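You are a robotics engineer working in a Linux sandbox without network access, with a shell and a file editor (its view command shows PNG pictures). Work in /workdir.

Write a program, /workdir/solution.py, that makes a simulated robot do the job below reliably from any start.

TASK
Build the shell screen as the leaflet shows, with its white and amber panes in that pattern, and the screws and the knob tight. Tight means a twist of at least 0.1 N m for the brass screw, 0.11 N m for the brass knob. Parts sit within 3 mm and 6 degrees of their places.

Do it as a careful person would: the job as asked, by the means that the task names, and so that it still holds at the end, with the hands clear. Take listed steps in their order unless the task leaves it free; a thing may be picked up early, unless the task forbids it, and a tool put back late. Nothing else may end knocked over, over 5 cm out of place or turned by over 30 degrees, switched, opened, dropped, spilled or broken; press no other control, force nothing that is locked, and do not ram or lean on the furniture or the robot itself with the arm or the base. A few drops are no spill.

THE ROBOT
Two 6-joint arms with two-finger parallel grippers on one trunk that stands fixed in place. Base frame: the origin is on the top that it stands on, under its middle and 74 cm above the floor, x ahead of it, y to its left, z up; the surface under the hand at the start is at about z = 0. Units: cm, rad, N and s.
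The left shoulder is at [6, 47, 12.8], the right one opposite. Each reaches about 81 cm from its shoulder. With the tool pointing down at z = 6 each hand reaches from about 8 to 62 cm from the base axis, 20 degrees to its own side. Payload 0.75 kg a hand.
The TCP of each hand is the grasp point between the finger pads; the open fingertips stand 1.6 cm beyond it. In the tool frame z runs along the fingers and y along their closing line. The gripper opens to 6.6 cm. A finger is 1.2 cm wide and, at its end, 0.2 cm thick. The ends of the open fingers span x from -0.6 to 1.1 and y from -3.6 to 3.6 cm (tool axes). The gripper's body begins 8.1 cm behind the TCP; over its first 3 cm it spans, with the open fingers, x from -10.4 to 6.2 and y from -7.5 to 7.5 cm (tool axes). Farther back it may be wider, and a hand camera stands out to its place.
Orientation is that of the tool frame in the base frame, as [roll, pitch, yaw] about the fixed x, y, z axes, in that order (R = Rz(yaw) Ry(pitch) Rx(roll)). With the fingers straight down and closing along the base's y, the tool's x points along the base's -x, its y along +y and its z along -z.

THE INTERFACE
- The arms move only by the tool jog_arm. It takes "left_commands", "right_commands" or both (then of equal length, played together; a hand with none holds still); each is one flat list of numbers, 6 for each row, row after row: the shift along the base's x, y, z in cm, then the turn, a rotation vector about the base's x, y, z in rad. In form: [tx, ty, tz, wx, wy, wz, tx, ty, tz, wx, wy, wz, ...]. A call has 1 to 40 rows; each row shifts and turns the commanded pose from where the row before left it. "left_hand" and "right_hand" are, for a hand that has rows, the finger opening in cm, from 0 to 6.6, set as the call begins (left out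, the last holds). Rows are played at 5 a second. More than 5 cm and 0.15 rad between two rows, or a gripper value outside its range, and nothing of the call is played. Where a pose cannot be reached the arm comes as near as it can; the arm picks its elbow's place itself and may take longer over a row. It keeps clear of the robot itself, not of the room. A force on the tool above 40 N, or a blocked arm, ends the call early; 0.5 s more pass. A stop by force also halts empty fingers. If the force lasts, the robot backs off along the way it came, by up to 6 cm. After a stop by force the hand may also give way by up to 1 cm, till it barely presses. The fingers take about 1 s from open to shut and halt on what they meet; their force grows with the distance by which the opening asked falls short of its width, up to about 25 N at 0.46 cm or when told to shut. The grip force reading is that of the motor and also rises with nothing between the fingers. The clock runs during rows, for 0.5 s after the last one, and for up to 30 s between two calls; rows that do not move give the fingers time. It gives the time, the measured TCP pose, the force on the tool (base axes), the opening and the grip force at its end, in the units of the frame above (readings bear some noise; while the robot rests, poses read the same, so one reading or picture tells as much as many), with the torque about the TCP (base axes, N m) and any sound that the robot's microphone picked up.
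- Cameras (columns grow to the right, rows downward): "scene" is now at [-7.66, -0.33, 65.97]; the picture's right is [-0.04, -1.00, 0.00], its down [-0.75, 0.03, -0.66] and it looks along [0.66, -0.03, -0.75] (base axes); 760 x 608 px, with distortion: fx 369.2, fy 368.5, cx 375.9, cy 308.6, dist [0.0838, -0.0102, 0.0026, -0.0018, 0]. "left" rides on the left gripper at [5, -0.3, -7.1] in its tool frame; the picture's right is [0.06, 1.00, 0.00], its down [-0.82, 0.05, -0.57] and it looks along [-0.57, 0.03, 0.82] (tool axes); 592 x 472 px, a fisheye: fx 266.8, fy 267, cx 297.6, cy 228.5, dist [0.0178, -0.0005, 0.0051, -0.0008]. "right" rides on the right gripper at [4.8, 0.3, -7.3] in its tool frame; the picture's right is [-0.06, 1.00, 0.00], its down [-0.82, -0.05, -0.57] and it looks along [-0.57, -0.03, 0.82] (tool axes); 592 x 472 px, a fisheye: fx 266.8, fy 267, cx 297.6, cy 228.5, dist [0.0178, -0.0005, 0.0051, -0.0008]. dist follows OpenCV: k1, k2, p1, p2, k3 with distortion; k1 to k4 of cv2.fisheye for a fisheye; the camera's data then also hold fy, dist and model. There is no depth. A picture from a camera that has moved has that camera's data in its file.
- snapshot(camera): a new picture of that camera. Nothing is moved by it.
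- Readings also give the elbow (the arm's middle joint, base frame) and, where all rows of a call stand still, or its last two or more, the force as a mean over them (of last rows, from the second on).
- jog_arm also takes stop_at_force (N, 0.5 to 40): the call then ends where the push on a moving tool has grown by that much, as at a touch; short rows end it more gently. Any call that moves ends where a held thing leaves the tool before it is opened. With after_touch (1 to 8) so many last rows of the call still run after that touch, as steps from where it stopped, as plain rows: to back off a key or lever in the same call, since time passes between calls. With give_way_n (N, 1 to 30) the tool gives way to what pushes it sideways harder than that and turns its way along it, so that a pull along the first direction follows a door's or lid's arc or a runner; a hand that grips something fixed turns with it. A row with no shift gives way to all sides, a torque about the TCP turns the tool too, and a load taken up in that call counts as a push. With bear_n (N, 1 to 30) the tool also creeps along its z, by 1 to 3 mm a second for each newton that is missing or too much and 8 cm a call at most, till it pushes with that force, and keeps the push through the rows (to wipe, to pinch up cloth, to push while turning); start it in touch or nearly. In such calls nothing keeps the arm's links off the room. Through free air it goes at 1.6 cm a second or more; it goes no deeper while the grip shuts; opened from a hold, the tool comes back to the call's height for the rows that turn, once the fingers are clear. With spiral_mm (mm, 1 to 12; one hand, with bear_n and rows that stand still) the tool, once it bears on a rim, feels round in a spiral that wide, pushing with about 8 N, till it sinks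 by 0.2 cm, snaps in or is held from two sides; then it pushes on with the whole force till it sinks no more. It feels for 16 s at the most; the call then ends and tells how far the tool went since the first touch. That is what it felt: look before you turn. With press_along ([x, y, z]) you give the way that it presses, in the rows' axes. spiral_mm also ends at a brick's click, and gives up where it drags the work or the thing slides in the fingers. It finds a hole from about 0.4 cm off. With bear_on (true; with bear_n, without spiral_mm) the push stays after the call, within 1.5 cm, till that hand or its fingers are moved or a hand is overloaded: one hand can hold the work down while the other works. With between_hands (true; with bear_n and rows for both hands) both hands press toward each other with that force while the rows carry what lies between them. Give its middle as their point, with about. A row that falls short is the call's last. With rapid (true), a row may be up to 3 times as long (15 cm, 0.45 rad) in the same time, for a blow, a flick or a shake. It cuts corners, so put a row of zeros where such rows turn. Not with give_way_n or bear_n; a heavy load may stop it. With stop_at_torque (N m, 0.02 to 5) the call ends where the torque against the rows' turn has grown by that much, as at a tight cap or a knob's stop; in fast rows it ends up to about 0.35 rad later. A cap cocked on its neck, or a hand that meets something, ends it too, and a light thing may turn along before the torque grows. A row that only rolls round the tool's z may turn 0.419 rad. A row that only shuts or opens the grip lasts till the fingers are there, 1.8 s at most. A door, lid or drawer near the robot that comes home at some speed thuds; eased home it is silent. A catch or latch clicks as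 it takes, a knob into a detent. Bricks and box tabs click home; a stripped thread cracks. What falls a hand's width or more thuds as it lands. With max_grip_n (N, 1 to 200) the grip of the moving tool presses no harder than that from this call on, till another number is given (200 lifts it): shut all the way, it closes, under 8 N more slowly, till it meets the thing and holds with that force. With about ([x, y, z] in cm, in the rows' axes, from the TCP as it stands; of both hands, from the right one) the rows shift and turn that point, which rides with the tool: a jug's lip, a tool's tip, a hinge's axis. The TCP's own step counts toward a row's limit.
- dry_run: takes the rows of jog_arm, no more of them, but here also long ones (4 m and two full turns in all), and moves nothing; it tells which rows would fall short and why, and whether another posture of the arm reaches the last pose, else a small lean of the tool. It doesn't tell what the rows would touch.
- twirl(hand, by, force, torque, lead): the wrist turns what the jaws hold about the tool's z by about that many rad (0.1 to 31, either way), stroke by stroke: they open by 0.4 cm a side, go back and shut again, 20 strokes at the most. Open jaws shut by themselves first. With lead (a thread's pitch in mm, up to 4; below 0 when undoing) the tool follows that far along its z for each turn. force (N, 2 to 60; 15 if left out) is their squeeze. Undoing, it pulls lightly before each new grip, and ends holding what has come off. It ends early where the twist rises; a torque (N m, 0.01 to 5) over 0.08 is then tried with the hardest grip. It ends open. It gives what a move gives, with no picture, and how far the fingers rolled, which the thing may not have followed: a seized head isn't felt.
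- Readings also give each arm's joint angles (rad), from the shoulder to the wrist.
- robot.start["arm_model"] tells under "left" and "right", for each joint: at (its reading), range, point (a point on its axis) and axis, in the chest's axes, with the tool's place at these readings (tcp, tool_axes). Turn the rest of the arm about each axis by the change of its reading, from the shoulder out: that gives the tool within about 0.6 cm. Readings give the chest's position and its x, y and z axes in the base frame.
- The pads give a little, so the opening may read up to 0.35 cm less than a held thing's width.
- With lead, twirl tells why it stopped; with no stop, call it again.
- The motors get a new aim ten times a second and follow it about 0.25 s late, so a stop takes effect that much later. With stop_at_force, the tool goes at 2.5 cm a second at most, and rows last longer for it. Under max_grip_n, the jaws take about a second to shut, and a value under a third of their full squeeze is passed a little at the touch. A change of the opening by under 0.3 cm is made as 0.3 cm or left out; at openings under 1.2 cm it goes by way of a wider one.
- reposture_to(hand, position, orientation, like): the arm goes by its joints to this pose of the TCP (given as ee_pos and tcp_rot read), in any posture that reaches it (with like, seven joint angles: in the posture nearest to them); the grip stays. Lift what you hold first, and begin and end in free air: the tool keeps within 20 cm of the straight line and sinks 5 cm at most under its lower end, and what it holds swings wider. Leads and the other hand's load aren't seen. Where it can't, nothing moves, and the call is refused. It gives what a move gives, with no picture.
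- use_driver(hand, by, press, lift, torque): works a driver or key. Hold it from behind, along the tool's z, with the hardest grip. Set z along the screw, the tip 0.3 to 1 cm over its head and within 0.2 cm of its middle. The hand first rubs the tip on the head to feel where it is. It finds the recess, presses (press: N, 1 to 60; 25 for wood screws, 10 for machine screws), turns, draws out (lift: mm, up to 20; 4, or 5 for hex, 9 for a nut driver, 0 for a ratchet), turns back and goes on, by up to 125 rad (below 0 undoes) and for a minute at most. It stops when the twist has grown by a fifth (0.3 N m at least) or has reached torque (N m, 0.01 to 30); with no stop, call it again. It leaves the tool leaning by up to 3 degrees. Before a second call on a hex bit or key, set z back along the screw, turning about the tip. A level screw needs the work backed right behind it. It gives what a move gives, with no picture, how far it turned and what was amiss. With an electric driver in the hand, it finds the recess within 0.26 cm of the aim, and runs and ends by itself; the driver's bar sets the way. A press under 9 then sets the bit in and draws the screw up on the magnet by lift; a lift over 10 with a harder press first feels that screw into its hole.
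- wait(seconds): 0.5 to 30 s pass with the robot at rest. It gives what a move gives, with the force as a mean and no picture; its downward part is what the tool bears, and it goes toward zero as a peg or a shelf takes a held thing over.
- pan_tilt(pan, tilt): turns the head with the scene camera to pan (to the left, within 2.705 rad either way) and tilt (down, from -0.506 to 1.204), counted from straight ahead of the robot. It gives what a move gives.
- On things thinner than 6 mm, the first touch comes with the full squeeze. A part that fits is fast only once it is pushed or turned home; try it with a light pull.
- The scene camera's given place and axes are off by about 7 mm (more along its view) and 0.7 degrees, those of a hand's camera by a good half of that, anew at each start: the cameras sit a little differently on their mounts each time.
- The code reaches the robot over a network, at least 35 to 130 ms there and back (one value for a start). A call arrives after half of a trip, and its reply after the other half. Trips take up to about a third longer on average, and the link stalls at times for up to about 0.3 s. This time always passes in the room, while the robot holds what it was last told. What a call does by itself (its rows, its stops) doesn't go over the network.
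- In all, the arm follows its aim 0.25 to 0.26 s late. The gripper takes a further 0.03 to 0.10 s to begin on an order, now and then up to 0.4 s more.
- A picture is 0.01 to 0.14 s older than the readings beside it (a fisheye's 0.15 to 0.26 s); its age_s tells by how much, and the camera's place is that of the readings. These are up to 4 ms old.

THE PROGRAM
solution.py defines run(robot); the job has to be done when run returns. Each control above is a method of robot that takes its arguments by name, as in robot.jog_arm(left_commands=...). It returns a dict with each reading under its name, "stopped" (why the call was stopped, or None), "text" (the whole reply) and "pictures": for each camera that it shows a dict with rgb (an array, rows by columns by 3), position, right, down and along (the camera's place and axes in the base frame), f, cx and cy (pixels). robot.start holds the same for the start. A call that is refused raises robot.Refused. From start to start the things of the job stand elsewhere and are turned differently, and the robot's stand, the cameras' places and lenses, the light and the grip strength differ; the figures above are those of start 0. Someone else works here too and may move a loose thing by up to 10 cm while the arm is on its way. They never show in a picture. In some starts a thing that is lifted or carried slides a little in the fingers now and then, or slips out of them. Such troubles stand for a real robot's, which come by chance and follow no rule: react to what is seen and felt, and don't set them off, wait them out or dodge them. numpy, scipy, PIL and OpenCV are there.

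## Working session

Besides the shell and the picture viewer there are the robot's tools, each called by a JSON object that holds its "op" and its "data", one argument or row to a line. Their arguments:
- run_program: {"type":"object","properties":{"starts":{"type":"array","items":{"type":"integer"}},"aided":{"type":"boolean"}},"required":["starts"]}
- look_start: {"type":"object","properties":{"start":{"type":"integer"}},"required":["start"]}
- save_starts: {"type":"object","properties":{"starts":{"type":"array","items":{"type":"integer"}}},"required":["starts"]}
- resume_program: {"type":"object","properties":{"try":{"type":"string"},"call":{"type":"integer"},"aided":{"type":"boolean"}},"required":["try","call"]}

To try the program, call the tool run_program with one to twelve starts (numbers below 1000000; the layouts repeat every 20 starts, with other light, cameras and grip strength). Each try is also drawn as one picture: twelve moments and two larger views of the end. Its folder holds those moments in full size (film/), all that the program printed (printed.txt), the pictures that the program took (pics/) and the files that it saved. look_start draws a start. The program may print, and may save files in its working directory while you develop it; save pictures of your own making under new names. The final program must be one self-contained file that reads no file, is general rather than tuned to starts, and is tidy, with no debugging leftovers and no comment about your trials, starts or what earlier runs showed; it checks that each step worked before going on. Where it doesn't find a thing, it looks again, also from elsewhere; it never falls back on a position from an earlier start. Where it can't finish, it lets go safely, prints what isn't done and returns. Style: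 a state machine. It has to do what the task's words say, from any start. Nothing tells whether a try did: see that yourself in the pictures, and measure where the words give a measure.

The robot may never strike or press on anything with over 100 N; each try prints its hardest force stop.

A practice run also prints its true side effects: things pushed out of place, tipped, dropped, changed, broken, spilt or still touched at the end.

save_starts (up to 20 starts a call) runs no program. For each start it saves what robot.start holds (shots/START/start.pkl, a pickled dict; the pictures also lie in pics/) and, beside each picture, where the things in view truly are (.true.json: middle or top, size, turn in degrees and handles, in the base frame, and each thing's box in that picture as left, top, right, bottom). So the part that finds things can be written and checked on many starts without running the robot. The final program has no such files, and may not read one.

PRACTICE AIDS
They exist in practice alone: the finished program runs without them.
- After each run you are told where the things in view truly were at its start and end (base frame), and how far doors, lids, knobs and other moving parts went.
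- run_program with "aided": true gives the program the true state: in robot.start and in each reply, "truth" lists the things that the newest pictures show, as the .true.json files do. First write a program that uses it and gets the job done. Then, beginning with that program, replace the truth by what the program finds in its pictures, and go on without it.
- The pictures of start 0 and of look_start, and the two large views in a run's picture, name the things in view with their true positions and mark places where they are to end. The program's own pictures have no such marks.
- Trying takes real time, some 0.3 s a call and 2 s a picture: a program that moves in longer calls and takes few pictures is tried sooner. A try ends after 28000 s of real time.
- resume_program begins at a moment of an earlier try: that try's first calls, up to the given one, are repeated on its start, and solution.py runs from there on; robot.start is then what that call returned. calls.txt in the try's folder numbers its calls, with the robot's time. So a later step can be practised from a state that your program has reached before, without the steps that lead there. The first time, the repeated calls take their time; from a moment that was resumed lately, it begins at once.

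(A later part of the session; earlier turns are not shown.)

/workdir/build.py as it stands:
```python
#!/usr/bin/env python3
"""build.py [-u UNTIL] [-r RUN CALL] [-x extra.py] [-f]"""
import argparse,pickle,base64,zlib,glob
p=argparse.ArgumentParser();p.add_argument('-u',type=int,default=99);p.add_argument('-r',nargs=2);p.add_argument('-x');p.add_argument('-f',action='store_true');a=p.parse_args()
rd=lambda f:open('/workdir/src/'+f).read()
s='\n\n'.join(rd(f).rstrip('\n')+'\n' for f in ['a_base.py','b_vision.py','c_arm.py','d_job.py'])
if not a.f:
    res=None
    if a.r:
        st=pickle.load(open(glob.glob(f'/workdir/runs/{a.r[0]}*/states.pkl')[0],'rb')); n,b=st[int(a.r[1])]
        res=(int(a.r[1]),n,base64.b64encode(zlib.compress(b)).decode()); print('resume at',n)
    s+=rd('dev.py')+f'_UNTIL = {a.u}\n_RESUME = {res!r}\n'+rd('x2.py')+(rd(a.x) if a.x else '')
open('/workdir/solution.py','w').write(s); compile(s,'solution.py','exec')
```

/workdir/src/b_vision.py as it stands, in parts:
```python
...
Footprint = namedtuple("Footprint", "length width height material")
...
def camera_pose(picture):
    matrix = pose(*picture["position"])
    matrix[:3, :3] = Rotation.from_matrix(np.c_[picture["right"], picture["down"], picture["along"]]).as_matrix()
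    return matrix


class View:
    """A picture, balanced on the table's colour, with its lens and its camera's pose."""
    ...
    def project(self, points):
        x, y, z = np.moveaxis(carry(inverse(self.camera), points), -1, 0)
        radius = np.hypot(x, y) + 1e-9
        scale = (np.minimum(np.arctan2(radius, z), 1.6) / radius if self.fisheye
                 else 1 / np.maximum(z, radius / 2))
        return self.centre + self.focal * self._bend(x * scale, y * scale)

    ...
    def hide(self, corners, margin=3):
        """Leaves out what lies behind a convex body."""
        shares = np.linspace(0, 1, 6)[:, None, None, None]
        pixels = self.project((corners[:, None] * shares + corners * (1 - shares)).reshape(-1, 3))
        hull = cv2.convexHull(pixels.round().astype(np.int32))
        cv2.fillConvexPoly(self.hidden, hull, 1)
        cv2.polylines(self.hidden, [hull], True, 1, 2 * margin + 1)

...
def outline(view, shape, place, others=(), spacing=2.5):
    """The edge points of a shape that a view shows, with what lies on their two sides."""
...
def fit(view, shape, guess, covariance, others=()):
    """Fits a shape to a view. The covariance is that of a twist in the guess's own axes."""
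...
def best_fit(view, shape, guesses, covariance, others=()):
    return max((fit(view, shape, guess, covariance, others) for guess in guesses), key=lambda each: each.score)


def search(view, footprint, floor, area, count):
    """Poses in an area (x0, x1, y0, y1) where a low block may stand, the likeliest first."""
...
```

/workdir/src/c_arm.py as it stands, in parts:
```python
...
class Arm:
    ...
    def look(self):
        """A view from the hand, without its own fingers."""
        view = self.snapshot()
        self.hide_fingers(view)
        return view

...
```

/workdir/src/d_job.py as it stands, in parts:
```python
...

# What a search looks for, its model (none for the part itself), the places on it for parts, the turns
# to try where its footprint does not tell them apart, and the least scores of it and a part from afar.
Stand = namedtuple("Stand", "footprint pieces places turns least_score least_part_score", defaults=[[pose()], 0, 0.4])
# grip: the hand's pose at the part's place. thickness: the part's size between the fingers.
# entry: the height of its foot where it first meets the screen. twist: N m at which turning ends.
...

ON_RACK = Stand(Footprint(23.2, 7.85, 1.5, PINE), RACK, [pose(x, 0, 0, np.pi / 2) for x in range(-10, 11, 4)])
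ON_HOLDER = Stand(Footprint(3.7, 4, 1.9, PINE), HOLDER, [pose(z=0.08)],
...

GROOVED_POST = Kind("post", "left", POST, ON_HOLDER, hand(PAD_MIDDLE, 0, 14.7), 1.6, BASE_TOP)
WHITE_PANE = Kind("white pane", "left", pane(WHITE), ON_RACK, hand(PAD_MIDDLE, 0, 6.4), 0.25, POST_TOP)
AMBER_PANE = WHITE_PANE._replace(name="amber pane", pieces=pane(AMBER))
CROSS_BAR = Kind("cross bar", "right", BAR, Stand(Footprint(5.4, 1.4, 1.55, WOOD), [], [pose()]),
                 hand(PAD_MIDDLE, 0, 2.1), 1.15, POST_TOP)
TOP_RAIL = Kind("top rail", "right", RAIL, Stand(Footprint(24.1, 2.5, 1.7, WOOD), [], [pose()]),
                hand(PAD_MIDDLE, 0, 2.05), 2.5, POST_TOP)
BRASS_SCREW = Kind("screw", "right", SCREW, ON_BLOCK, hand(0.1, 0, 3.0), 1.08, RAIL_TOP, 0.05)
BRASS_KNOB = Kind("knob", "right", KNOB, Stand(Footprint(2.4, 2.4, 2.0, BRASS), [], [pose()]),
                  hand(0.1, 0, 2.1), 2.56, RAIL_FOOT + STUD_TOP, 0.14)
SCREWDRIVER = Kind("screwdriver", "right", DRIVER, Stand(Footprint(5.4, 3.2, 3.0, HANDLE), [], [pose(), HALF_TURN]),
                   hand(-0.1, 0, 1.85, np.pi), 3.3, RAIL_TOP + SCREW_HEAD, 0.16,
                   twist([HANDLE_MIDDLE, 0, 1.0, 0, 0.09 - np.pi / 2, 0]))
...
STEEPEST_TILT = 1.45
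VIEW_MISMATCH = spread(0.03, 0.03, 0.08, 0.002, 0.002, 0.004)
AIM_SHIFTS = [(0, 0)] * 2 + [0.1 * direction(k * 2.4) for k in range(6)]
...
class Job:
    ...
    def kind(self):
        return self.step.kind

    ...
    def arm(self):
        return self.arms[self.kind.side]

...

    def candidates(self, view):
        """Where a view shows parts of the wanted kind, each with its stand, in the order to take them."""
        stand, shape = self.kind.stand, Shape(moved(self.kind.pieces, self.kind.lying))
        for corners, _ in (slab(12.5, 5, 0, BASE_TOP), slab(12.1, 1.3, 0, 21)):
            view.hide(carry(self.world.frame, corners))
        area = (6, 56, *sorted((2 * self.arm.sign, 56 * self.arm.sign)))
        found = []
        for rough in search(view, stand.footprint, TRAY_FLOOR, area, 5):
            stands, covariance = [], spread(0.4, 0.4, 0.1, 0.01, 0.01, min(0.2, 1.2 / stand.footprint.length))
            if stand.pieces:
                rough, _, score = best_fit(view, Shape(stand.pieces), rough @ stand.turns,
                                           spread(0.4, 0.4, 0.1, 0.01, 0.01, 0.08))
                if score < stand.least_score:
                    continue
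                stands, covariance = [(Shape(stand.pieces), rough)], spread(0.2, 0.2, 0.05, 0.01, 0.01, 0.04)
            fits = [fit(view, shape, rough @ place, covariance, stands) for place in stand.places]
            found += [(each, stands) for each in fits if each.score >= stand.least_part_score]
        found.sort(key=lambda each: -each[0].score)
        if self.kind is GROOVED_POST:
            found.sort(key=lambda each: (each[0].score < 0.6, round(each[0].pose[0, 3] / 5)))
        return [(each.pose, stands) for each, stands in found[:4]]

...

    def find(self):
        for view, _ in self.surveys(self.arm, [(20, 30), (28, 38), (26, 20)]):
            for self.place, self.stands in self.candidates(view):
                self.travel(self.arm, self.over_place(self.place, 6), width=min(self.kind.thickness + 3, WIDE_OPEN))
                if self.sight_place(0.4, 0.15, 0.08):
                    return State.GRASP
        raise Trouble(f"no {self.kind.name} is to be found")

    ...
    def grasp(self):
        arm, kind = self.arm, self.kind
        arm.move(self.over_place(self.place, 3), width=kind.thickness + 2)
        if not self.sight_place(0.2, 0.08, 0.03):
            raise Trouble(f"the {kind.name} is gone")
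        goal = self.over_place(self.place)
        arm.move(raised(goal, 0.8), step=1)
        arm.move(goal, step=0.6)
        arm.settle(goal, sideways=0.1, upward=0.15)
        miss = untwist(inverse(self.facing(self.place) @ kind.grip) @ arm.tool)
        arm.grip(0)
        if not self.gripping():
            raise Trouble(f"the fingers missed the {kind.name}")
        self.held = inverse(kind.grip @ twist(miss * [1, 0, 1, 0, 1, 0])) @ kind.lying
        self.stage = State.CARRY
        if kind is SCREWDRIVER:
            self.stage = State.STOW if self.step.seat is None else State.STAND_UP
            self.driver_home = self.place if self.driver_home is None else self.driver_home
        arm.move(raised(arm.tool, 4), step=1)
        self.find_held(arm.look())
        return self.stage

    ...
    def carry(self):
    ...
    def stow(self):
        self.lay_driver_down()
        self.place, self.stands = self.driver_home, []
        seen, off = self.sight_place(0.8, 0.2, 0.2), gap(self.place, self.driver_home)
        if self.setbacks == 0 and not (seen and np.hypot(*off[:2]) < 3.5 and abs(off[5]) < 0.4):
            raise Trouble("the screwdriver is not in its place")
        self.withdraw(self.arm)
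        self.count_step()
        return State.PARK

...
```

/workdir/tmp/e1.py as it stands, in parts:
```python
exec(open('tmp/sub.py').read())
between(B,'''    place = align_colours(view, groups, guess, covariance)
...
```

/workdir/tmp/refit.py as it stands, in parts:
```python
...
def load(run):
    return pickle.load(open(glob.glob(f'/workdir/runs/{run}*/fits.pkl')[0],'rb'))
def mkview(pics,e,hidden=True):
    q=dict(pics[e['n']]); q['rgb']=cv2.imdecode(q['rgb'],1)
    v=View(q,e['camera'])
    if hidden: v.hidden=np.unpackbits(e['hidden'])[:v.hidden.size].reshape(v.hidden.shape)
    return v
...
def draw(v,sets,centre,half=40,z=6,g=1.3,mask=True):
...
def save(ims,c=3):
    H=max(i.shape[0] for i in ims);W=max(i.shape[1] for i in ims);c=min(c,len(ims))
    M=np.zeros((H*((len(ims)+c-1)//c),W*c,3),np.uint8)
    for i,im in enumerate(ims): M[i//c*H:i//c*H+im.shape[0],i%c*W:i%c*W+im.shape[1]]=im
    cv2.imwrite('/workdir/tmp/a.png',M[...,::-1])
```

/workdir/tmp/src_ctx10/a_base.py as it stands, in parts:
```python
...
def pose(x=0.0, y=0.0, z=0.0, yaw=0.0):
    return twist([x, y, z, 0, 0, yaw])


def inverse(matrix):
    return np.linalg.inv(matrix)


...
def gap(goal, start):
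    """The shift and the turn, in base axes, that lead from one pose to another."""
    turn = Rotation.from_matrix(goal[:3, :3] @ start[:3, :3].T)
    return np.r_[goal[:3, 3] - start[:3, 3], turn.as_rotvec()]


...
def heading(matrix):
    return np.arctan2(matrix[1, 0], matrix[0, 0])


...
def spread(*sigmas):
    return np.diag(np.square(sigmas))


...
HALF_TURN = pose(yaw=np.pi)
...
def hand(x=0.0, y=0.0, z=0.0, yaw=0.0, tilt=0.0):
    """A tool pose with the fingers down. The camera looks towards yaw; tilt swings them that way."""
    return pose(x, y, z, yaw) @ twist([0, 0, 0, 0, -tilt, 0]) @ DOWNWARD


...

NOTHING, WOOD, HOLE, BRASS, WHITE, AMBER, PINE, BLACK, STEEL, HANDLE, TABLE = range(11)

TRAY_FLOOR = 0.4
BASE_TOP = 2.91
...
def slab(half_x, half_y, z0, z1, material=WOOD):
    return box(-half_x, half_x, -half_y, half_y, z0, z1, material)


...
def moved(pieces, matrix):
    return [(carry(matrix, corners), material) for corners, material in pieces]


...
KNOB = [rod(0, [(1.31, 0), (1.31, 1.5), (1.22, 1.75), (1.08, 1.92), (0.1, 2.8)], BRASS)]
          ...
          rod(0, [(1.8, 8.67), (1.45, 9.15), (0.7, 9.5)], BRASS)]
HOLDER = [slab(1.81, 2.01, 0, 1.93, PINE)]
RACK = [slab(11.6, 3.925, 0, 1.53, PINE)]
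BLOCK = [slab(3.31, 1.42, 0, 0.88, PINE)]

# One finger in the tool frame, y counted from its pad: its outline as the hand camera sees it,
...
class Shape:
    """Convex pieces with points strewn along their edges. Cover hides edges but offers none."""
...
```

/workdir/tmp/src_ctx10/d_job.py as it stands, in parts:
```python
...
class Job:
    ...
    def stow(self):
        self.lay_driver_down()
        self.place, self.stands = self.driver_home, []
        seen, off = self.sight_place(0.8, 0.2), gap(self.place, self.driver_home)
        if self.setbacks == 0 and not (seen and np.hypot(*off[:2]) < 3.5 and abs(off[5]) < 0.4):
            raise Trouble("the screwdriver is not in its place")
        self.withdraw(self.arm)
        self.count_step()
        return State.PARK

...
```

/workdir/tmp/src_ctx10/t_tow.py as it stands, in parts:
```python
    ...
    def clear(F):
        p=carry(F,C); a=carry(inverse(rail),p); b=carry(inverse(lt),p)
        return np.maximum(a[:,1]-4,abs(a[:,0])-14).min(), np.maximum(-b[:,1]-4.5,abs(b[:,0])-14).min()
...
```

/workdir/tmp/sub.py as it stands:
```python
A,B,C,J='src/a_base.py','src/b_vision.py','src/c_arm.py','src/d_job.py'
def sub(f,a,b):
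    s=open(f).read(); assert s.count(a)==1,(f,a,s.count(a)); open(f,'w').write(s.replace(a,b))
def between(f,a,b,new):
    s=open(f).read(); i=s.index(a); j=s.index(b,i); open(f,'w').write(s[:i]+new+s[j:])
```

```bash
cd /workdir && cat > tmp/e2.py <<'EOF'
exec(open('tmp/sub.py').read())
sub(A,'''HOLDER = [slab(1.81, 2.01, 0, 1.93, PINE)]
RACK = [slab(11.6, 3.925, 0, 1.53, PINE)]
BLOCK = [slab(3.31, 1.42, 0, 0.88, PINE)]
''','')
sub(A,'''STEEL, HANDLE, TABLE = range(11)''','''STEEL, HANDLE, TABLE, SHADE = range(12)''')
between(J,'''# What a search looks for''','''# grip: the hand's''','''# What a search looks for, its model (none for the part itself), the places on it for parts,
# and the turns to try where its footprint does not tell them apart.
Stand = namedtuple("Stand", "footprint shape places turns", defaults=[None, [pose()], [pose()]])
''')
between(J,'''ON_RACK = ''','''GROOVED_POST''','''
def pine_stand(length, width, height, *layout):
    """Only the top of a stand offers edges, as its sides may lie in deep shade."""
    top, sides = slab(length / 2, width / 2, height - 0.01, height, PINE), slab(length / 2, width / 2, 0, height - 0.01, SHADE)
    return Stand(Footprint(length, width, height, PINE), Shape([top], [sides]), *layout)


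ON_RACK = pine_stand(23.2, 7.85, 1.53, [pose(x, 0, 0, np.pi / 2) for x in range(-10, 11, 4)])
ON_HOLDER = pine_stand(3.62, 4.02, 1.93, [pose(z=0.08)], [pose(yaw=k * np.pi / 8) for k in range(8)])
ON_BLOCK = pine_stand(6.62, 2.84, 0.88, [pose(-1.745), pose(1.745)])

''')
sub(J,'''Stand(Footprint(5.4, 1.4, 1.55, WOOD), [], [pose()]),
                 hand(''','''Stand(Footprint(5.4, 1.4, 1.55, WOOD)),
                 hand(''')
sub(J,'Stand(Footprint(24.1, 2.5, 1.7, WOOD), [], [pose()])','Stand(Footprint(24.1, 2.5, 1.7, WOOD))')
sub(J,'Stand(Footprint(2.4, 2.4, 2.0, BRASS), [], [pose()])','Stand(Footprint(2.4, 2.4, 2.0, BRASS))')
sub(J,'Stand(Footprint(5.4, 3.2, 3.0, HANDLE), [], [pose(), HALF_TURN])','Stand(Footprint(5.4, 3.2, 3.0, HANDLE), turns=[pose(), HALF_TURN])')
between(J,'''    def candidates(self, view):''','''    def find(self):''','''    def resting_doubt(self, shift, rise):
        """The doubt about the stand's place, or about the part's if it has none."""
        return spread(shift, shift, rise, 0.007, 0.007, min(0.15, 2 * shift / self.kind.stand.footprint.length))

    def candidates(self, view):
        """Where a view shows parts of the wanted kind, each with its stand, in the order to take them."""
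        stand, shape = self.kind.stand, Shape(moved(self.kind.pieces, self.kind.lying))
        for corners, _ in (slab(12.5, 5, 0, BASE_TOP), slab(12.1, 1.3, 0, 21)):
            view.hide(carry(self.world.frame, corners))
        area = (6, 56, *sorted((2 * self.arm.sign, 56 * self.arm.sign)))
        found = []
        for rough in search(view, stand.footprint, TRAY_FLOOR, area, 5):
            stands, doubt = [], self.resting_doubt(0.5, 0.1)
            if stand.shape:
                rough, _, score = best_fit(view, stand.shape, rough @ stand.turns, doubt)
                if score < SURE_STAND:
                    continue
                stands, doubt = [(stand.shape, rough)], IN_STAND
            fits = [best_fit(view, shape, rough @ place @ stand.turns, doubt, stands) for place in stand.places]
            found += [(each, stands) for each in fits if each.score > 0.4 or self.kind is BRASS_SCREW]
        found.sort(key=lambda each: -each[0].score)
        if self.kind is GROOVED_POST:
            found.sort(key=lambda each: (each[0].score < 0.6, round(each[0].pose[0, 3] / 5)))
        return [(each.pose, stands) for each, stands in found[:4]]

    def sight_place(self, shift, rise):
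        """Fits the stand and then the part from the hand over them. Tells whether the part is there."""
        view, doubt, turns = self.arm.look(), self.resting_doubt(shift, rise), self.kind.stand.turns
        if self.stands:
            (shape, place), = self.stands
            found = best_fit(view, shape, place @ turns, doubt)
            if found.score < SURE_STAND:
                return False
            self.place[:3, 3] = carry(found.pose @ inverse(place), self.place[:3, 3])
            self.stands, doubt = [(shape, found.pose)], IN_STAND
        found = best_fit(view, Shape(moved(self.kind.pieces, self.kind.lying)), self.place @ turns, doubt, self.stands)
        self.place = pose(*found.pose[:3, 3], heading(found.pose))
        return found.score > 0.5

''')
sub(J,'self.sight_place(0.4, 0.15, 0.08)','self.sight_place(0.4, 0.15)')
sub(J,'self.sight_place(0.2, 0.08, 0.03)','self.sight_place(0.2, 0.08)')
sub(J,'self.sight_place(0.8, 0.2, 0.2)','self.sight_place(0.8, 0.2)')
sub(J,'''VIEW_MISMATCH =''','''SURE_STAND = 0.68
IN_STAND = spread(0.2, 0.2, 0.04, 0.01, 0.01, 0.05)
VIEW_MISMATCH =''')
EOF
python3 tmp/e2.py && ./build.py && cat src/t_search.py | head -30; python3 - <<'EOF'
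import json,glob
print(glob.glob('/workdir/shots/0/pics/*'))
t=json.load(open(glob.glob('/workdir/shots/0/pics/*scene.true.json')[0]))
print(json.dumps(t)[:1500])
EOF
```

```text
import pickle,json,time,sys
exec(open('a_base.py').read()+open('b_vision.py').read())
np.set_printoptions(precision=2,suppress=True,linewidth=200)
slots=[pose(0,4*(i-2.5)) for i in range(6)]
K={'screen frame':(Footprint(24.5,9.2,2.9,WOOD),0,Shape(FRAME),(10,50,-20,20),1),
'top rail':(Footprint(24.1,2.5,1.7,WOOD),.4,Shape(RAIL),(10,52,-50,-8),1),
'cross bar':(Footprint(5.4,1.4,1.55,WOOD),.4,Shape(BAR),(10,52,-50,-8),3),
'brass knob':(Footprint(2.4,2.4,2.0,BRASS),.4,Shape(KNOB),(10,52,-50,-8),1),
'brass screw':(Footprint(6.6,2.8,.9,PINE),.4,Shape(BLOCK+both_ends(moved(SCREW,pose(1.745)))),(10,52,-50,-8),1),
'grooved post':(Footprint(3.7,4,1.9,PINE),.4,Shape(HOLDER+moved(POST,pose(z=.08))),(10,52,8,50),2),
'pane':(Footprint(7.85,23.2,1.5,PINE),.4,Shape(RACK,[p for s in slots for p in moved(pane(HOLE),s)]),(10,52,8,50),1)}
for n,(fp,z,sh,area,cnt) in K.items():
  if len(sys.argv)>1 and n not in sys.argv[1:]: continue
  print(n); t0=time.time()
  for k in range(20):
    s=pickle.load(open(f'../shots/{k}/start.pkl','rb')); tr=json.load(open(f'../shots/{k}/pics/000_scene.true.json'))['things']
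    p=s['pictures']['scene']; v=View(p,camera_pose(p))
    X=np.array([t['centre'][:2] for t in tr if n in t['name']])
    if n in('pane','brass screw'): X=X.mean(0,keepdims=True)
    o=[]
    for c in search(v,fp,z,area,cnt+2):
        f=fit(v,sh,c,spread(.4,.4,.3,.012,.012,.06 if fp.length<10 else .03))
        d=np.linalg.norm(X-f.pose[:2,3],axis=1).min(); o.append(f'{d:5.1f}/{f.score:.2f}')
    print(k,*o,end=' | ' if k%4<3 else '\n')
  print(time.time()-t0)
['/workdir/shots/0/pics/000_scene.png', '/workdir/shots/0/pics/000_left.json', '/workdir/shots/0/pics/000_left.png', '/workdir/shots/0/pics/000_scene.json', '/workdir/shots/0/pics/000_scene.true.json', '/workdir/shots/0/pics/000_right.true.json', '/workdir/shots/0/pics/000_right.png', '/workdir/shots/0/pics/000_left.true.json', '/workdir/shots/0/pics/000_right.json']
{"time_s": 0.0, "things": [{"name": "screen frame", "centre": [34.3, 2.7, 8.4], "size": [25.0, 10.0, 16.8], "yaw": -4.0, "tilt": 0, "foot_top_z": [0.0, 16.8], "box": [324, 269, 381, 421]}, {"name": "white pane", "centre": [24.2, 33.4, 3.4], "size": [6.0, 0.2, 6.0], "yaw": -100.0, "tilt": 0, "foot_top_z": [0.4, 6.4], "box": [160, 397, 203, 415]}, {"name": "amber pane", "centre": [36.1, 31.3, 3.4], "size": [6.0, 0.2, 6.0], "yaw": -100.0, "tilt": 0, "foot_top_z": [0.4, 6.4], "box": [194, 342, 229, 359]}, {"name": "white pane", "centre": [28.2, 32.7, 3.4], "size": [6.0, 0.2, 6.0], "yaw": -100.0, "tilt": 0, "foot_top_z": [0.4, 6.4], "box": [172, 377, 213, 395]}, {"name": "amber pane", "centre": [40.0, 30.6, 3.4], "size": [6.0, 0.2, 6.0], "yaw": -100.0, "tilt": 0, "foot_top_z": [0.4, 6.4], "box": [203, 326, 238, 343]}, {"name": "white pane", "centre": [32.1, 32.0, 3.4], "size": [6.0, 0.2, 6.0], "yaw": -100.0, "tilt": 0, "foot_top_z": [0.4, 6.4], "box": [184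, 359, 223, 376]}, {"name": "amber pane", "centre": [43.9, 29.9, 3.4], "size": [6.0, 0.2, 6.0], "yaw": -100.0, "tilt": 0, "foot_top_z": [0.4, 6.4], "box": [212, 311, 246, 329]}, {"name": "grooved post", "centre": [26.2, 21.9, 8.3], "size": [1.5, 1.6, 15.7], "yaw": -100.0, "tilt": 0, "foot_top_z": [0.5, 16.2], "box": [225, 351, 259, 402]}, {"name": "grooved post", "centre": [38.0, 19.8, 8.3], "size": [1.5, 1.6, 15.7], "yaw": -100.0, "tilt": 0, "foot_top_z": [0.5, 16.2], "box": [253, 298, 279, 349]}, {"name": "cross bar", "centre":
```

```bash
cd /workdir && cat > tmp/e3.py <<'EOF'
exec(open('tmp/sub.py').read())
sub(J,'''            self.place[:3, 3] = carry(found.pose @ inverse(place), self.place[:3, 3])
''','''            self.place = min(found.pose @ stand.places, key=lambda each: np.linalg.norm(gap(each, self.place)[:3]))
''')
sub(J,'''        view, doubt, turns = self.arm.look(), self.resting_doubt(shift, rise), self.kind.stand.turns
        if self.stands:
            (shape, place), = self.stands
            found = best_fit(view, shape, place @ turns, doubt)
''','''        view, doubt, stand = self.arm.look(), self.resting_doubt(shift, rise), self.kind.stand
        if stand.shape:
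            found = best_fit(view, stand.shape, self.stands[0][1] @ stand.turns, doubt)
''')
sub(J,'''[(shape, found.pose)], IN_STAND
        found = best_fit(view, Shape(moved(self.kind.pieces, self.kind.lying)), self.place @ turns, doubt, self.stands)
''','''[(stand.shape, found.pose)], IN_STAND
        shape = Shape(moved(self.kind.pieces, self.kind.lying))
        found = best_fit(view, shape, self.place @ stand.turns, doubt, self.stands)
''')
EOF
python3 tmp/e3.py && cat > tmp/t6.py <<'EOF'
exec(open('tmp/refit.py').read())
import json,time,types
class FJ(Job):
    def __init__(s,kind,frame):
        s._k=kind; s.world=types.SimpleNamespace(frame=frame); s.arms={'left':types.SimpleNamespace(sign=1),'right':types.SimpleNamespace(sign=-1)}
    kind=property(lambda s:s._k)
_bf=best_fit; L=[]
def best_fit(*a,**k):
    f=_bf(*a,**k); L.append(f); return f
kinds={'post':GROOVED_POST,'white':WHITE_PANE,'amber':AMBER_PANE,'cross bar':CROSS_BAR,'top rail':TOP_RAIL,'brass screw':BRASS_SCREW,'knob':BRASS_KNOB,'driver':SCREWDRIVER}
for n in sys.argv[1:]:
  kind=kinds[n]; print(n)
  for k in range(20):
    s=pickle.load(open(f'shots/{k}/start.pkl','rb')); tr=json.load(open(f'shots/{k}/pics/000_scene.true.json'))['things']
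    p=s['pictures']['scene']; v=View(p,camera_pose(p))
    fr=[t for t in tr if 'frame' in t['name']][0]
    X=np.array([t['centre'][:2]+[t['yaw']] for t in tr if n in t['name']]).reshape(-1,3)
    L.clear(); t0=time.time()
    c=FJ(kind,pose(*fr['centre'][:2],0,np.radians(fr['yaw']))).candidates(v); o=[]
    for pl,st in c:
        d=np.linalg.norm(X[:,:2]-pl[:2,3],axis=1); i=d.argmin()
        sc=[f.score for f in L if f.pose is pl][0]; ss=[f.score for f in L if st and f.pose is st[0][1]]
        o.append(f'{d[i]:4.1f}@{(np.degrees(heading(pl))-X[i,2]+90)%180-90:3.0f}/{sc:.2f}'+(f'/{ss[0]:.2f}' if ss else ''))
    print(f'{k:2}',len(X),*o,f'{time.time()-t0:.0f}s',flush=True)
EOF
(python3 tmp/t6.py post white amber > tmp/o4.txt & python3 tmp/t6.py 'brass screw' knob driver 'cross bar' 'top rail' > tmp/o6.txt; wait); cat tmp/o4.txt tmp/o6.txt
```

```text
post
 0 2  1.0@ -1/0.90/0.90  0.9@ -3/0.84/0.88 3s
 1 2  0.9@ 67/0.68/0.74  0.7@-21/0.73/0.81 2s
 2 2  0.8@-20/0.85/0.90  0.6@ -3/0.83/0.89 3s
 3 2  0.4@  0/0.84/0.91  0.4@ -1/0.82/0.95 2s
 4 2  0.8@  2/0.76/0.89  1.1@ -5/0.79/0.91 2s
 5 2  1.5@  0/0.85/0.91  1.7@-84/0.75/0.95 2s
 6 2  1.5@  2/0.89/0.84  1.5@ -0/0.82/0.90 2s
 7 2  2.0@ 25/0.70/0.81  1.2@  1/0.84/0.88 2s
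 8 2  1.2@ 22/0.79/0.88  1.1@  0/0.88/0.90 3s
 9 2  0.2@ -3/0.79/0.86  0.3@  3/0.80/0.94 2s
10 2  0.6@ 20/0.86/0.90  0.6@ -4/0.87/0.89 3s
11 2  1.7@ -0/0.90/0.84  1.8@-21/0.80/0.86 2s
12 2  2.2@  2/0.78/0.92  2.6@  8/0.69/0.94 2s
13 2  0.9@  1/0.84/0.88  0.9@  3/0.83/0.92 3s
14 2  1.4@ 20/0.80/0.89  1.7@  1/0.75/0.90 2s
15 2  1.5@-68/0.68/0.75  1.7@ 30/0.79/0.79 3s
16 2  0.4@ -1/0.82/0.90  1.6@-62/0.67/0.92 2s
17 2  0.8@-68/0.83/0.76  0.2@  3/0.84/0.90 2s
18 2  0.6@ -0/0.84/0.89  0.7@ -1/0.87/0.90 3s
19 2  0.8@ 20/0.85/0.90  0.8@ -4/0.83/0.90  8.7@-66/0.41/0.70 3s
white
 0 3  1.1@ -1/0.93/0.86  1.1@ -1/0.93/0.86  1.1@ -1/0.92/0.86 1s
 1 3  2.2@ -0/0.93/0.82  2.3@  0/0.89/0.82  2.2@ -0/0.88/0.82 0s
 2 3  0.9@ -0/0.95/0.83  0.8@ -0/0.88/0.83  0.8@ -0/0.88/0.83 0s
 3 3  0.4@  1/0.93/0.91  0.5@  1/0.88/0.91  0.5@  0/0.83/0.91 0s
 4 3  1.1@  0/0.88/0.88  1.1@  0/0.84/0.88  1.1@  0/0.79/0.88 0s
 5 3  1.6@ -1/0.88/0.90  1.7@ -1/0.85/0.90  1.7@ -1/0.75/0.90 0s
 6 3  1.7@  1/0.96/0.86  1.7@  1/0.76/0.86  1.7@  0/0.74/0.86 0s
 7 3  1.1@  1/0.92/0.88  1.0@  1/0.89/0.88  1.1@  1/0.85/0.88 1s
 8 3  1.3@  0/0.95/0.85  1.2@  0/0.94/0.85  1.2@ -0/0.89/0.85 1s
 9 3  0.3@  0/0.91/0.84  0.3@  0/0.89/0.84  0.3@  0/0.87/0.84 0s
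10 3  0.8@  1/0.93/0.86  0.8@  0/0.86/0.86  0.8@  0/0.60/0.86 1s
11 3  1.8@ -0/0.89/0.79  1.8@  0/0.86/0.79  1.9@ -1/0.59/0.79 0s
12 3  2.4@ -0/0.84/0.87  2.4@ -0/0.70/0.87  2.3@  0/0.65/0.87 0s
13 3  1.2@ -0/0.77/0.85  1.3@ -0/0.61/0.85  1.4@ -0/0.46/0.85 0s
14 3  1.5@  1/0.95/0.80  1.4@  1/0.94/0.80  1.5@  1/0.69/0.80 1s
15 3  0.4@ -0/0.95/0.81  0.3@ -0/0.94/0.81  0.4@ -0/0.75/0.81 1s
16 3  0.6@  1/0.88/0.79  0.5@  1/0.84/0.79  0.5@  0/0.68/0.79 0s
17 3  0.3@  1/0.97/0.88  0.4@  1/0.92/0.88  0.3@  1/0.90/0.88 0s
18 3  0.7@ -1/0.95/0.88  0.7@ -1/0.93/0.88  0.8@ -1/0.88/0.88 0s
19 3  1.0@  1/0.88/0.87  0.9@  1/0.87/0.87  1.0@  1/0.83/0.87 0s
amber
 0 3  1.1@ -1/0.79/0.86  1.1@ -1/0.67/0.86  1.1@ -1/0.46/0.86 1s
 1 3  2.1@ -0/0.82/0.82  2.1@ -0/0.80/0.82  2.2@ -0/0.69/0.82 0s
 2 3  0.7@ -0/0.80/0.83  0.8@ -0/0.70/0.83  0.7@ -0/0.54/0.83 0s
 3 3  0.5@  0/0.90/0.91  0.5@  0/0.70/0.91  0.4@  0/0.58/0.91 0s
 4 3  1.1@  0/0.68/0.88  1.1@  0/0.62/0.88 0s
 5 3  1.7@ -1/0.85/0.90  1.7@ -1/0.59/0.90  1.7@ -1/0.55/0.90 0s
 6 3  1.8@  0/0.87/0.86  1.7@  0/0.77/0.86  1.8@  0/0.75/0.86 0s
 7 3  1.2@  1/0.78/0.88  1.2@  0/0.64/0.88  1.2@  1/0.59/0.88 1s
 8 3  1.1@  0/0.89/0.85  1.2@ -0/0.79/0.85  1.2@ -0/0.65/0.85 1s
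 9 3  0.4@ -0/0.90/0.84  0.4@ -0/0.67/0.84  0.3@ -0/0.62/0.84 0s
10 3  0.6@ -0/0.83/0.86  0.6@ -0/0.76/0.86  0.7@ -0/0.63/0.86 0s
11 3  1.9@ -0/0.89/0.79  1.8@ -1/0.70/0.79  1.8@ -1/0.63/0.79 0s
12 3  2.4@ -0/0.54/0.87  2.3@ -0/0.44/0.87 0s
13 3  1.2@  0/0.81/0.85  0.9@  0/0.79/0.85  1.1@  0/0.63/0.85 0s
14 3  1.5@  0/0.89/0.80  1.5@  0/0.78/0.80  1.5@  0/0.73/0.80 0s
15 3  0.6@ -1/0.83/0.81  0.5@ -1/0.59/0.81  0.5@ -1/0.58/0.81 1s
16 3  0.5@  1/0.85/0.79  0.5@  0/0.67/0.79  0.5@  1/0.59/0.79 0s
17 3  0.5@  0/0.82/0.88  0.4@  1/0.74/0.88  0.4@  0/0.74/0.88 0s
18 3  0.7@ -1/0.79/0.88  0.7@ -1/0.73/0.88  0.8@ -1/0.46/0.88 0s
19 3  0.9@  1/0.84/0.87  0.9@  1/0.80/0.87  0.9@  1/0.68/0.87  8.9@  1/0.40/0.87 0s
brass screw
 0 2  0.6@  0/0.87/0.99  0.6@  0/0.74/0.99 0s
 1 2  1.1@ -2/0.87/1.00  1.0@ -2/0.87/1.00 0s
 2 2  0.4@ -0/0.88/1.00  0.4@ -0/0.78/1.00 0s
 3 2  0.6@  0/0.83/1.00  0.7@  0/0.81/1.00 0s
 4 2  0.2@  2/0.92/1.00  0.2@  2/0.66/1.00 0s
 5 2  1.5@ -1/0.90/0.99  1.5@ -1/0.83/0.99 0s
 6 2  1.1@ -1/0.81/1.00  1.1@ -1/0.77/1.00 0s
 7 2  1.3@  0/0.82/0.99  1.3@  0/0.32/0.99 0s
 8 2  1.0@  0/0.86/1.00  1.1@  0/0.86/1.00  1.8@  1/0.28/0.71  1.7@  1/0.01/0.71 0s
 9 2  0.4@ -0/0.73/1.00  0.4@ -0/0.00/1.00 0s
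10 2  0.9@ -0/0.89/1.00  0.9@ -0/0.87/1.00 0s
11 2  1.5@ -1/0.00/1.00  1.5@ -1/0.00/1.00 0s
12 2  1.0@  1/0.80/0.99  0.9@  1/0.77/0.99 0s
13 2  1.5@  1/0.82/1.00  1.4@  1/0.78/1.00 0s
14 2  1.9@  0/0.92/1.00  2.1@  0/0.88/1.00 0s
15 2  1.6@ -1/0.87/0.98  1.9@ -1/0.82/0.98 0s
16 2  1.9@  1/0.72/1.00  1.9@  1/0.00/1.00 0s
17 2  0.8@  2/0.93/1.00  1.0@  2/0.81/1.00 0s
18 2  0.5@  0/0.90/1.00  0.6@  0/0.85/1.00 0s
19 2  0.8@  2/0.85/1.00  1.0@  2/0.00/1.00 0s
knob
 0 1  0.7@-81/1.00  0.6@ 36/1.00  6.1@-84/0.76 17.2@ 83/0.68 0s
 1 1 16.8@-84/0.79  1.2@-40/0.77  5.6@ 12/0.63 13.6@-84/0.47 0s
 2 1  0.4@-84/1.00  8.6@-80/0.78 17.3@-84/0.67 0s
 3 1  0.6@ 11/1.00  5.9@ 12/0.76 17.3@-83/0.71  8.7@ 16/0.62 0s
 4 1  0.2@  4/1.00  6.0@-84/0.82  9.1@  4/0.73 18.5@-84/0.66 0s
 5 1  1.5@ 19/1.00 17.8@-86/0.86 10.2@  3/0.78  7.7@-89/0.76 0s
 6 1  1.1@ 88/1.00  5.0@-77/0.82 18.3@  3/0.65 14.8@-77/0.46 0s
 7 1  1.2@ 28/1.00 17.8@ 45/0.67  8.4@-79/0.63 17.5@ 89/0.59 0s
 8 1  1.0@ 28/0.95  4.9@ 12/0.73  7.8@  8/0.72 17.8@  4/0.57 0s
 9 1  0.4@ 26/1.00  9.2@ 10/0.79 17.6@-87/0.76  6.2@ 10/0.70 0s
10 1  0.8@-87/1.00  7.4@-74/0.83 18.2@-84/0.70 18.2@ 37/0.62 0s
11 1  1.6@ 19/1.00 16.6@-86/0.86  7.3@-37/0.53 0s
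12 1  1.0@-67/1.00 18.5@  2/0.80 20.1@ 58/0.56 0s
13 1  1.2@  3/0.94  5.5@  3/0.87 16.1@ -1/0.73 0s
14 1  2.0@ 32/1.00  6.6@-80/0.75 16.1@-84/0.71 16.1@ 41/0.63 0s
15 1  1.7@ 42/0.93  7.6@-86/0.77 19.1@-86/0.58 19.2@ 18/0.56 0s
16 1  1.5@ -6/1.00  7.3@ 10/0.84 18.0@  9/0.78 13.6@ 10/0.53 0s
17 1  0.8@-76/1.00 17.3@  8/0.86  9.9@ 88/0.86  6.5@-76/0.79 0s
18 1  0.5@-30/0.86 17.8@  7/0.76  6.8@-77/0.59 14.8@-82/0.47 0s
19 1  0.6@-87/1.00 17.7@-87/0.92  6.7@ 13/0.84 0s
driverTraceback (most recent call last):
  File "/workdir/tmp/t6.py", line 21, in <module>
    d=np.linalg.norm(X[:,:2]-pl[:2,3],axis=1); i=d.argmin()
                                                 ~~~~~~~~^^
ValueError: attempt to get argmin of an empty sequence
```

```bash
cd /workdir && python3 - <<'EOF'
import json
for k in (0,1,2): print([t['name'] for t in json.load(open(f'/workdir/shots/{k}/pics/000_scene.true.json'))['things']])
EOF
sed -i "s/    L.clear(); t0/    if not len(X): X=np.zeros((1,3))\n    L.clear(); t0/" tmp/t6.py; (python3 tmp/t6.py driver > tmp/o4.txt & python3 tmp/t6.py  'cross bar' 'top rail' > tmp/o6.txt; wait); cat tmp/o4.txt tmp/o6.txt; grep -h -A12 "FIND step 1[47]" runs/032_start0/printed.txt | cut -c1-170 | head -60
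```

```text
['screen frame', 'white pane', 'amber pane', 'white pane', 'amber pane', 'white pane', 'amber pane', 'grooved post', 'grooved post', 'cross bar', 'cross bar', 'cross bar', 'top rail', 'brass screw', 'brass screw', 'brass knob']
['screen frame', 'white pane', 'amber pane', 'white pane', 'amber pane', 'white pane', 'amber pane', 'grooved post', 'grooved post', 'cross bar', 'cross bar', 'cross bar', 'top rail', 'brass screw', 'brass screw', 'brass knob']
['screen frame', 'white pane', 'amber pane', 'white pane', 'amber pane', 'white pane', 'amber pane', 'grooved post', 'grooved post', 'cross bar', 'cross bar', 'cross bar', 'top rail', 'brass screw', 'brass screw', 'brass knob']
driver
 0 1 44.8@-12/0.81 1s
 1 1 43.3@-12/0.82 1s
 2 1 40.1@ -9/0.82 40.2@ -8/0.72 1s
 3 1 45.3@ -7/0.76 1s
 4 1 50.0@  1/0.81 1s
 5 1 43.8@ -8/0.81 1s
 6 1 46.0@ -3/0.81 1s
 7 1 46.9@  0/0.74 1s
 8 1 44.8@  1/0.81 1s
 9 1 50.4@ -6/0.76 49.7@ -6/0.65 1s
10 1 46.6@ -8/0.79 1s
11 1 49.4@ -8/0.73 1s
12 1 45.8@-16/0.74 1s
13 1 48.8@  2/0.68 1s
14 1 41.5@-10/0.80 1s
15 1 49.7@ -5/0.85 1s
16 1 46.3@ -4/0.85 1s
17 1 45.4@-14/0.81 1s
18 1 42.3@-16/0.75 1s
19 1 48.7@ -9/0.83 1s
cross bar
 0 3  0.7@  0/0.93  0.7@  1/0.92  0.7@  0/0.92 10.2@ 87/0.51 0s
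 1 3  1.2@ -0/0.95  1.1@ -1/0.93  1.1@ -0/0.92 11.0@ 85/0.56 0s
 2 3  0.6@  0/0.94  0.5@  0/0.94  0.6@  0/0.91 10.0@ 87/0.53 0s
 3 3  0.6@  0/0.92  0.6@  1/0.92  0.6@  0/0.90  6.4@ 90/0.60 0s
 4 3  0.4@  2/0.93  0.2@  1/0.92  0.4@  2/0.91 10.0@ 88/0.60 0s
 5 3  1.3@  0/0.92  1.4@ -0/0.91  1.4@  0/0.86  9.6@ 84/0.57 0s
 6 3  0.9@  1/0.92  1.0@  1/0.92  0.9@  1/0.89 21.6@ 75/0.59 0s
 7 3  1.1@  1/0.89  0.9@  1/0.89  1.0@  1/0.87  7.2@ 90/0.56 0s
 8 3  1.0@  1/0.94  0.9@  1/0.90  1.0@  0/0.89  7.3@ 90/0.57 0s
 9 3  0.3@  1/0.94  0.4@  1/0.89  0.4@  1/0.88  6.4@ 89/0.67 0s
10 3  0.6@  0/0.94  0.7@  0/0.93  0.7@  1/0.91  5.9@ 88/0.52 0s
11 3  1.4@ -0/0.92  1.4@  0/0.89  1.4@  2/0.89  6.5@ 87/0.54 0s
12 3  1.0@  1/0.90  1.0@  1/0.87  1.0@  0/0.86  5.8@ 89/0.55 0s
13 3  1.5@  2/0.89  1.4@  2/0.89  1.3@  2/0.89 11.5@ 87/0.62 0s
14 3  1.9@  1/0.95  1.8@  1/0.92  1.8@  0/0.91 11.7@ 87/0.52 0s
15 3  1.7@ -0/0.94  1.7@ -0/0.92  1.8@ -0/0.89  5.8@ 87/0.52 0s
16 3  1.4@  2/0.95  1.5@  1/0.94  1.5@  1/0.94  6.5@ 88/0.54 0s
17 3  0.6@  2/0.93  0.6@  2/0.91  0.6@  2/0.90 11.2@ 88/0.66 0s
18 3  0.6@  1/0.96  0.5@ -0/0.91  0.6@  1/0.91  9.5@ 86/0.59 0s
19 3  0.6@  2/0.92  0.7@  2/0.91  0.6@  2/0.91  6.0@ 85/0.51 0s
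top rail
 0 1  0.7@  0/0.88 13.2@ -0/0.44 0s
 1 1  1.1@ -1/0.89 0s
 2 1  0.5@ -0/0.90 22.4@-86/0.44 14.4@  4/0.42 0s
 3 1  0.6@  0/0.96 13.0@ -0/0.45 11.4@  0/0.41 0s
 4 1  0.2@  1/0.94 12.4@  1/0.45 11.9@  1/0.41 0s
 5 1  1.5@ -1/0.91 13.5@  0/0.48 22.2@-87/0.45 0s
 6 1  1.1@  1/0.95 0s
 7 1  1.0@  1/0.98 12.3@  1/0.42 0s
 8 1  0.9@  0/0.97 0s
 9 1  0.4@  1/0.92 12.9@  3/0.42 0s
10 1  0.5@ -0/0.83 0s
11 1  1.4@ -0/0.91 28.6@-87/0.49 0s
12 1  1.0@  0/0.90 12.8@  0/0.41 0s
13 1  1.4@  1/0.89 10.4@  1/0.41 13.4@  1/0.41 0s
14 1  1.8@  1/0.89 0s
15 1  1.6@ -0/0.91 11.9@ -0/0.44 12.5@ -0/0.41 0s
16 1  1.1@  1/0.85 28.9@-87/0.52 11.4@  0/0.43 0s
17 1  0.5@  1/0.87 0s
18 1  0.5@ -0/0.90 0s
19 1  0.3@  1/0.93 0s
== #842 t=1687 FIND step 17 knob frame (24.28,-2.92,-0.01|-0.1,-0.0,-11.9)
   #844 right -> (42.64,-29.25,8.42|0.0,0.0,25.8) err [0.12 0.01 0.07|0.4 -0.5 0.3] F [-1.8, -1.6, -2.5] w 5.59 
   #845 fit 1 score 0.89 at (42.50,-29.21,0.68|-0.0,0.0,-2.0) moved [-0.06 0.08 0.27|-0.0 0.0 1.3] sd [0.05 0.02 0.11|0.6 0.6 3.5]
== #845 t=1692 GRASP step 17 knob frame (24.28,-2.92,-0.01|-0.1,-0.0,-11.9)
   #846 right -> (42.59,-29.17,5.68|0.0,-0.0,26.0) err [0.01 0.12 0.17|0.4 -0.4 0.1] F [-0.2, -0.4, 1.0] w 4.58 
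   #847 fit 1 score 0.69 at (42.48,-29.23,0.85|-0.0,-0.0,-2.2) moved [-0.01 -0.02 0.16|-0.0 -0.0 -0.1] sd [0.04 0.02 0.07|0.6 0.6 1.6]
   #848 right -> (42.57,-29.18,3.65|0.0,-0.0,26.0) err [0.06 0.01 -0.08|0.1 -0.0 -0.0] F [-2.1, -1.1, -2.1] w 4.58 
   #849 right -> (42.57,-29.18,2.85|0.0,-0.0,26.0) err [0.15 0.08 -0.05|0.1 0.1 0.1] F [0.1, 0.3, -0.8] w 4.58 
   #850 right -> (42.57,-29.18,2.85|0.0,-0.0,26.0) err [0.06 0.02 -0.12|-0.0 0.2 0.1] F [7.0, 4.2, -1.0] w 4.58 
   #851 grip (0,) w 2.52 force 24.7
   #852 right -> (42.63,-29.21,6.73|-0.3,0.1,26.1) err [-0.10 0.09 -0.16|0.2 0.4 0.1] F [6.6, 3.5, -1.0] w 2.52 
   #853 fit KNOB score 0.90 at (42.35,-29.25,4.68|0.1,-0.3,26.2) moved [-0.02 0.01 0.03|0.0 -0.4 -0.0] sd [0.02 0.02 0.05|0.8 1.5 0.6]
   #853 find_held held (-0.17,0.01,-1.85|0.0,-0.5,-0.0) 
```

```bash
cd /workdir && cat > tmp/t7.py <<'EOF'
exec(open('tmp/refit.py').read())
K=Shape(KNOB); ims=[]
def tryk(pics,e,g,lab):
    v=mkview(pics,e); f=fit(v,K,g,spread(.4,.4,.15,.007,.007,.15))
    print(lab,e['n'],'%.2f'%f.score,f.pose[:3,3])
    o=outline(v,K,f.pose); ims.append(draw(v,[(v.project(carry(f.pose,o.points)),(0,255,0))],v.project(carry(f.pose,[0,0,1])),60,3,1.2,False))
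pics,log=load('032_start0')
for n in (845,847):
    e=[e for e in log if e['n']==n][0]; tryk(pics,e,pose(*e['guess'][:2,3],.45),'true')
pics,log=load('034_start6')
for n in (487,489):
    e=[e for e in log if e['n']==n][0]
    for g in ((25.3,-38.8),(26,-39),(30.5,-38.7),(31,-38.7)): tryk(pics,e,pose(*g,.4),'driver')
for n in (499,501):
    e=[e for e in log if e['n']==n][0]
    for g in ((43.6,-39.3),(43.6,-36)): tryk(pics,e,pose(*g,.4),'block')
    tryk(pics,e,pose(44.2,-29.8,.4),'true?')
save(ims,4)
EOF
python3 tmp/t7.py; python3 - <<'EOF'
import re,glob,collections
S=collections.defaultdict(list)
for f in sorted(glob.glob('/workdir/runs/03[1-4]*/printed.txt')):
    st=None
    for l in open(f):
        m=re.match(r'== #\d+ t=\d+ (\w+) step (\d+) (.*) frame',l)
        if m: st=m.groups()
        m=re.match(r'   #\d+ fit (\w+) score ([\d.]+)',l)
        if m and st and st[0] in('FIND','GRASP','STOW') and m[1].isdigit(): S[st[2]].append(float(m[2]))
for k,v in S.items(): print(k,sorted(v) if len(v)<60 else sorted(v)[::len(v)//40])
EOF
```

```text
true 845 0.87 [ 42.54 -29.19   0.41]
true 847 0.82 [ 42.6  -29.19   0.48]
driver 487 0.35 [ 25.34 -38.9    0.4 ]
driver 487 0.39 [ 26.54 -38.74   0.44]
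driver 487 0.34 [ 29.59 -38.39   0.34]
driver 487 0.31 [ 31.78 -38.18   0.47]
driver 489 0.22 [ 25.46 -38.86   0.4 ]
driver 489 0.35 [ 26.61 -38.59   0.44]
driver 489 0.40 [ 29.77 -38.36   0.35]
driver 489 0.38 [ 29.83 -38.34   0.3 ]
block 499 0.46 [ 43.6  -38.53   0.39]
block 499 0.47 [ 43.51 -35.69   0.38]
true? 499 0.95 [ 42.89 -29.49   0.3 ]
block 501 0.45 [ 43.5  -38.73   0.35]
block 501 0.44 [ 43.62 -35.85   0.42]
true? 501 0.98 [ 42.89 -29.54   0.28]
screwdriver [0.67, 0.75, 0.76]
knob [0.69, 0.89]
post [0.03, 0.07, 0.13, 0.15, 0.16, 0.22, 0.28, 0.33, 0.34, 0.36, 0.37, 0.38, 0.39, 0.4, 0.4, 0.41, 0.41, 0.41, 0.42, 0.43, 0.43, 0.43, 0.45, 0.46, 0.47, 0.47, 0.49, 0.5, 0.51, 0.52, 0.54, 0.55, 0.59, 0.65, 0.79, 0.86, 0.87, 0.88, 0.92, 0.93, 0.93, 0.94, 0.94, 0.95, 0.95]
white pane [0.85, 0.85, 0.87, 0.88, 0.89, 0.9, 0.9, 0.9, 0.9, 0.91, 0.91, 0.91, 0.91, 0.91, 0.91, 0.92, 0.92, 0.92, 0.92, 0.92, 0.92, 0.92, 0.92, 0.92, 0.93, 0.93, 0.94, 0.94, 0.95, 0.97, 0.97, 0.97, 0.97, 0.97, 0.98, 0.98, 0.98, 0.99, 0.99, 1.0, 1.0, 1.0, 1.0, 1.0, 1.0, 1.0, 1.0, 1.0]
amber pane [0.81, 0.85, 0.86, 0.86, 0.87, 0.87, 0.88, 0.88, 0.89, 0.9, 0.9, 0.9, 0.9, 0.91, 0.91, 0.91, 0.92, 0.92, 0.92, 0.92, 0.92, 0.93, 0.93, 0.93, 0.93, 0.94, 0.94, 0.94, 0.94, 0.94, 0.95, 0.95, 0.95, 0.95, 0.96, 0.97, 0.97, 0.97, 0.97, 0.97, 0.98, 0.99]
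cross bar [0.78, 0.79, 0.83, 0.88, 0.88, 0.88, 0.88, 0.89, 0.89, 0.89, 0.89, 0.89, 0.89, 0.9, 0.9, 0.9, 0.9, 0.91, 0.92, 0.92, 0.92, 0.92, 0.92, 0.92, 0.93, 0.94, 0.94, 0.95]
top rail [0.96, 0.97, 0.98, 0.99, 0.99, 0.99]
screw [0.54, 0.55, 0.78, 0.82, 0.85, 0.85, 0.88, 0.89, 0.94, 0.95]
```

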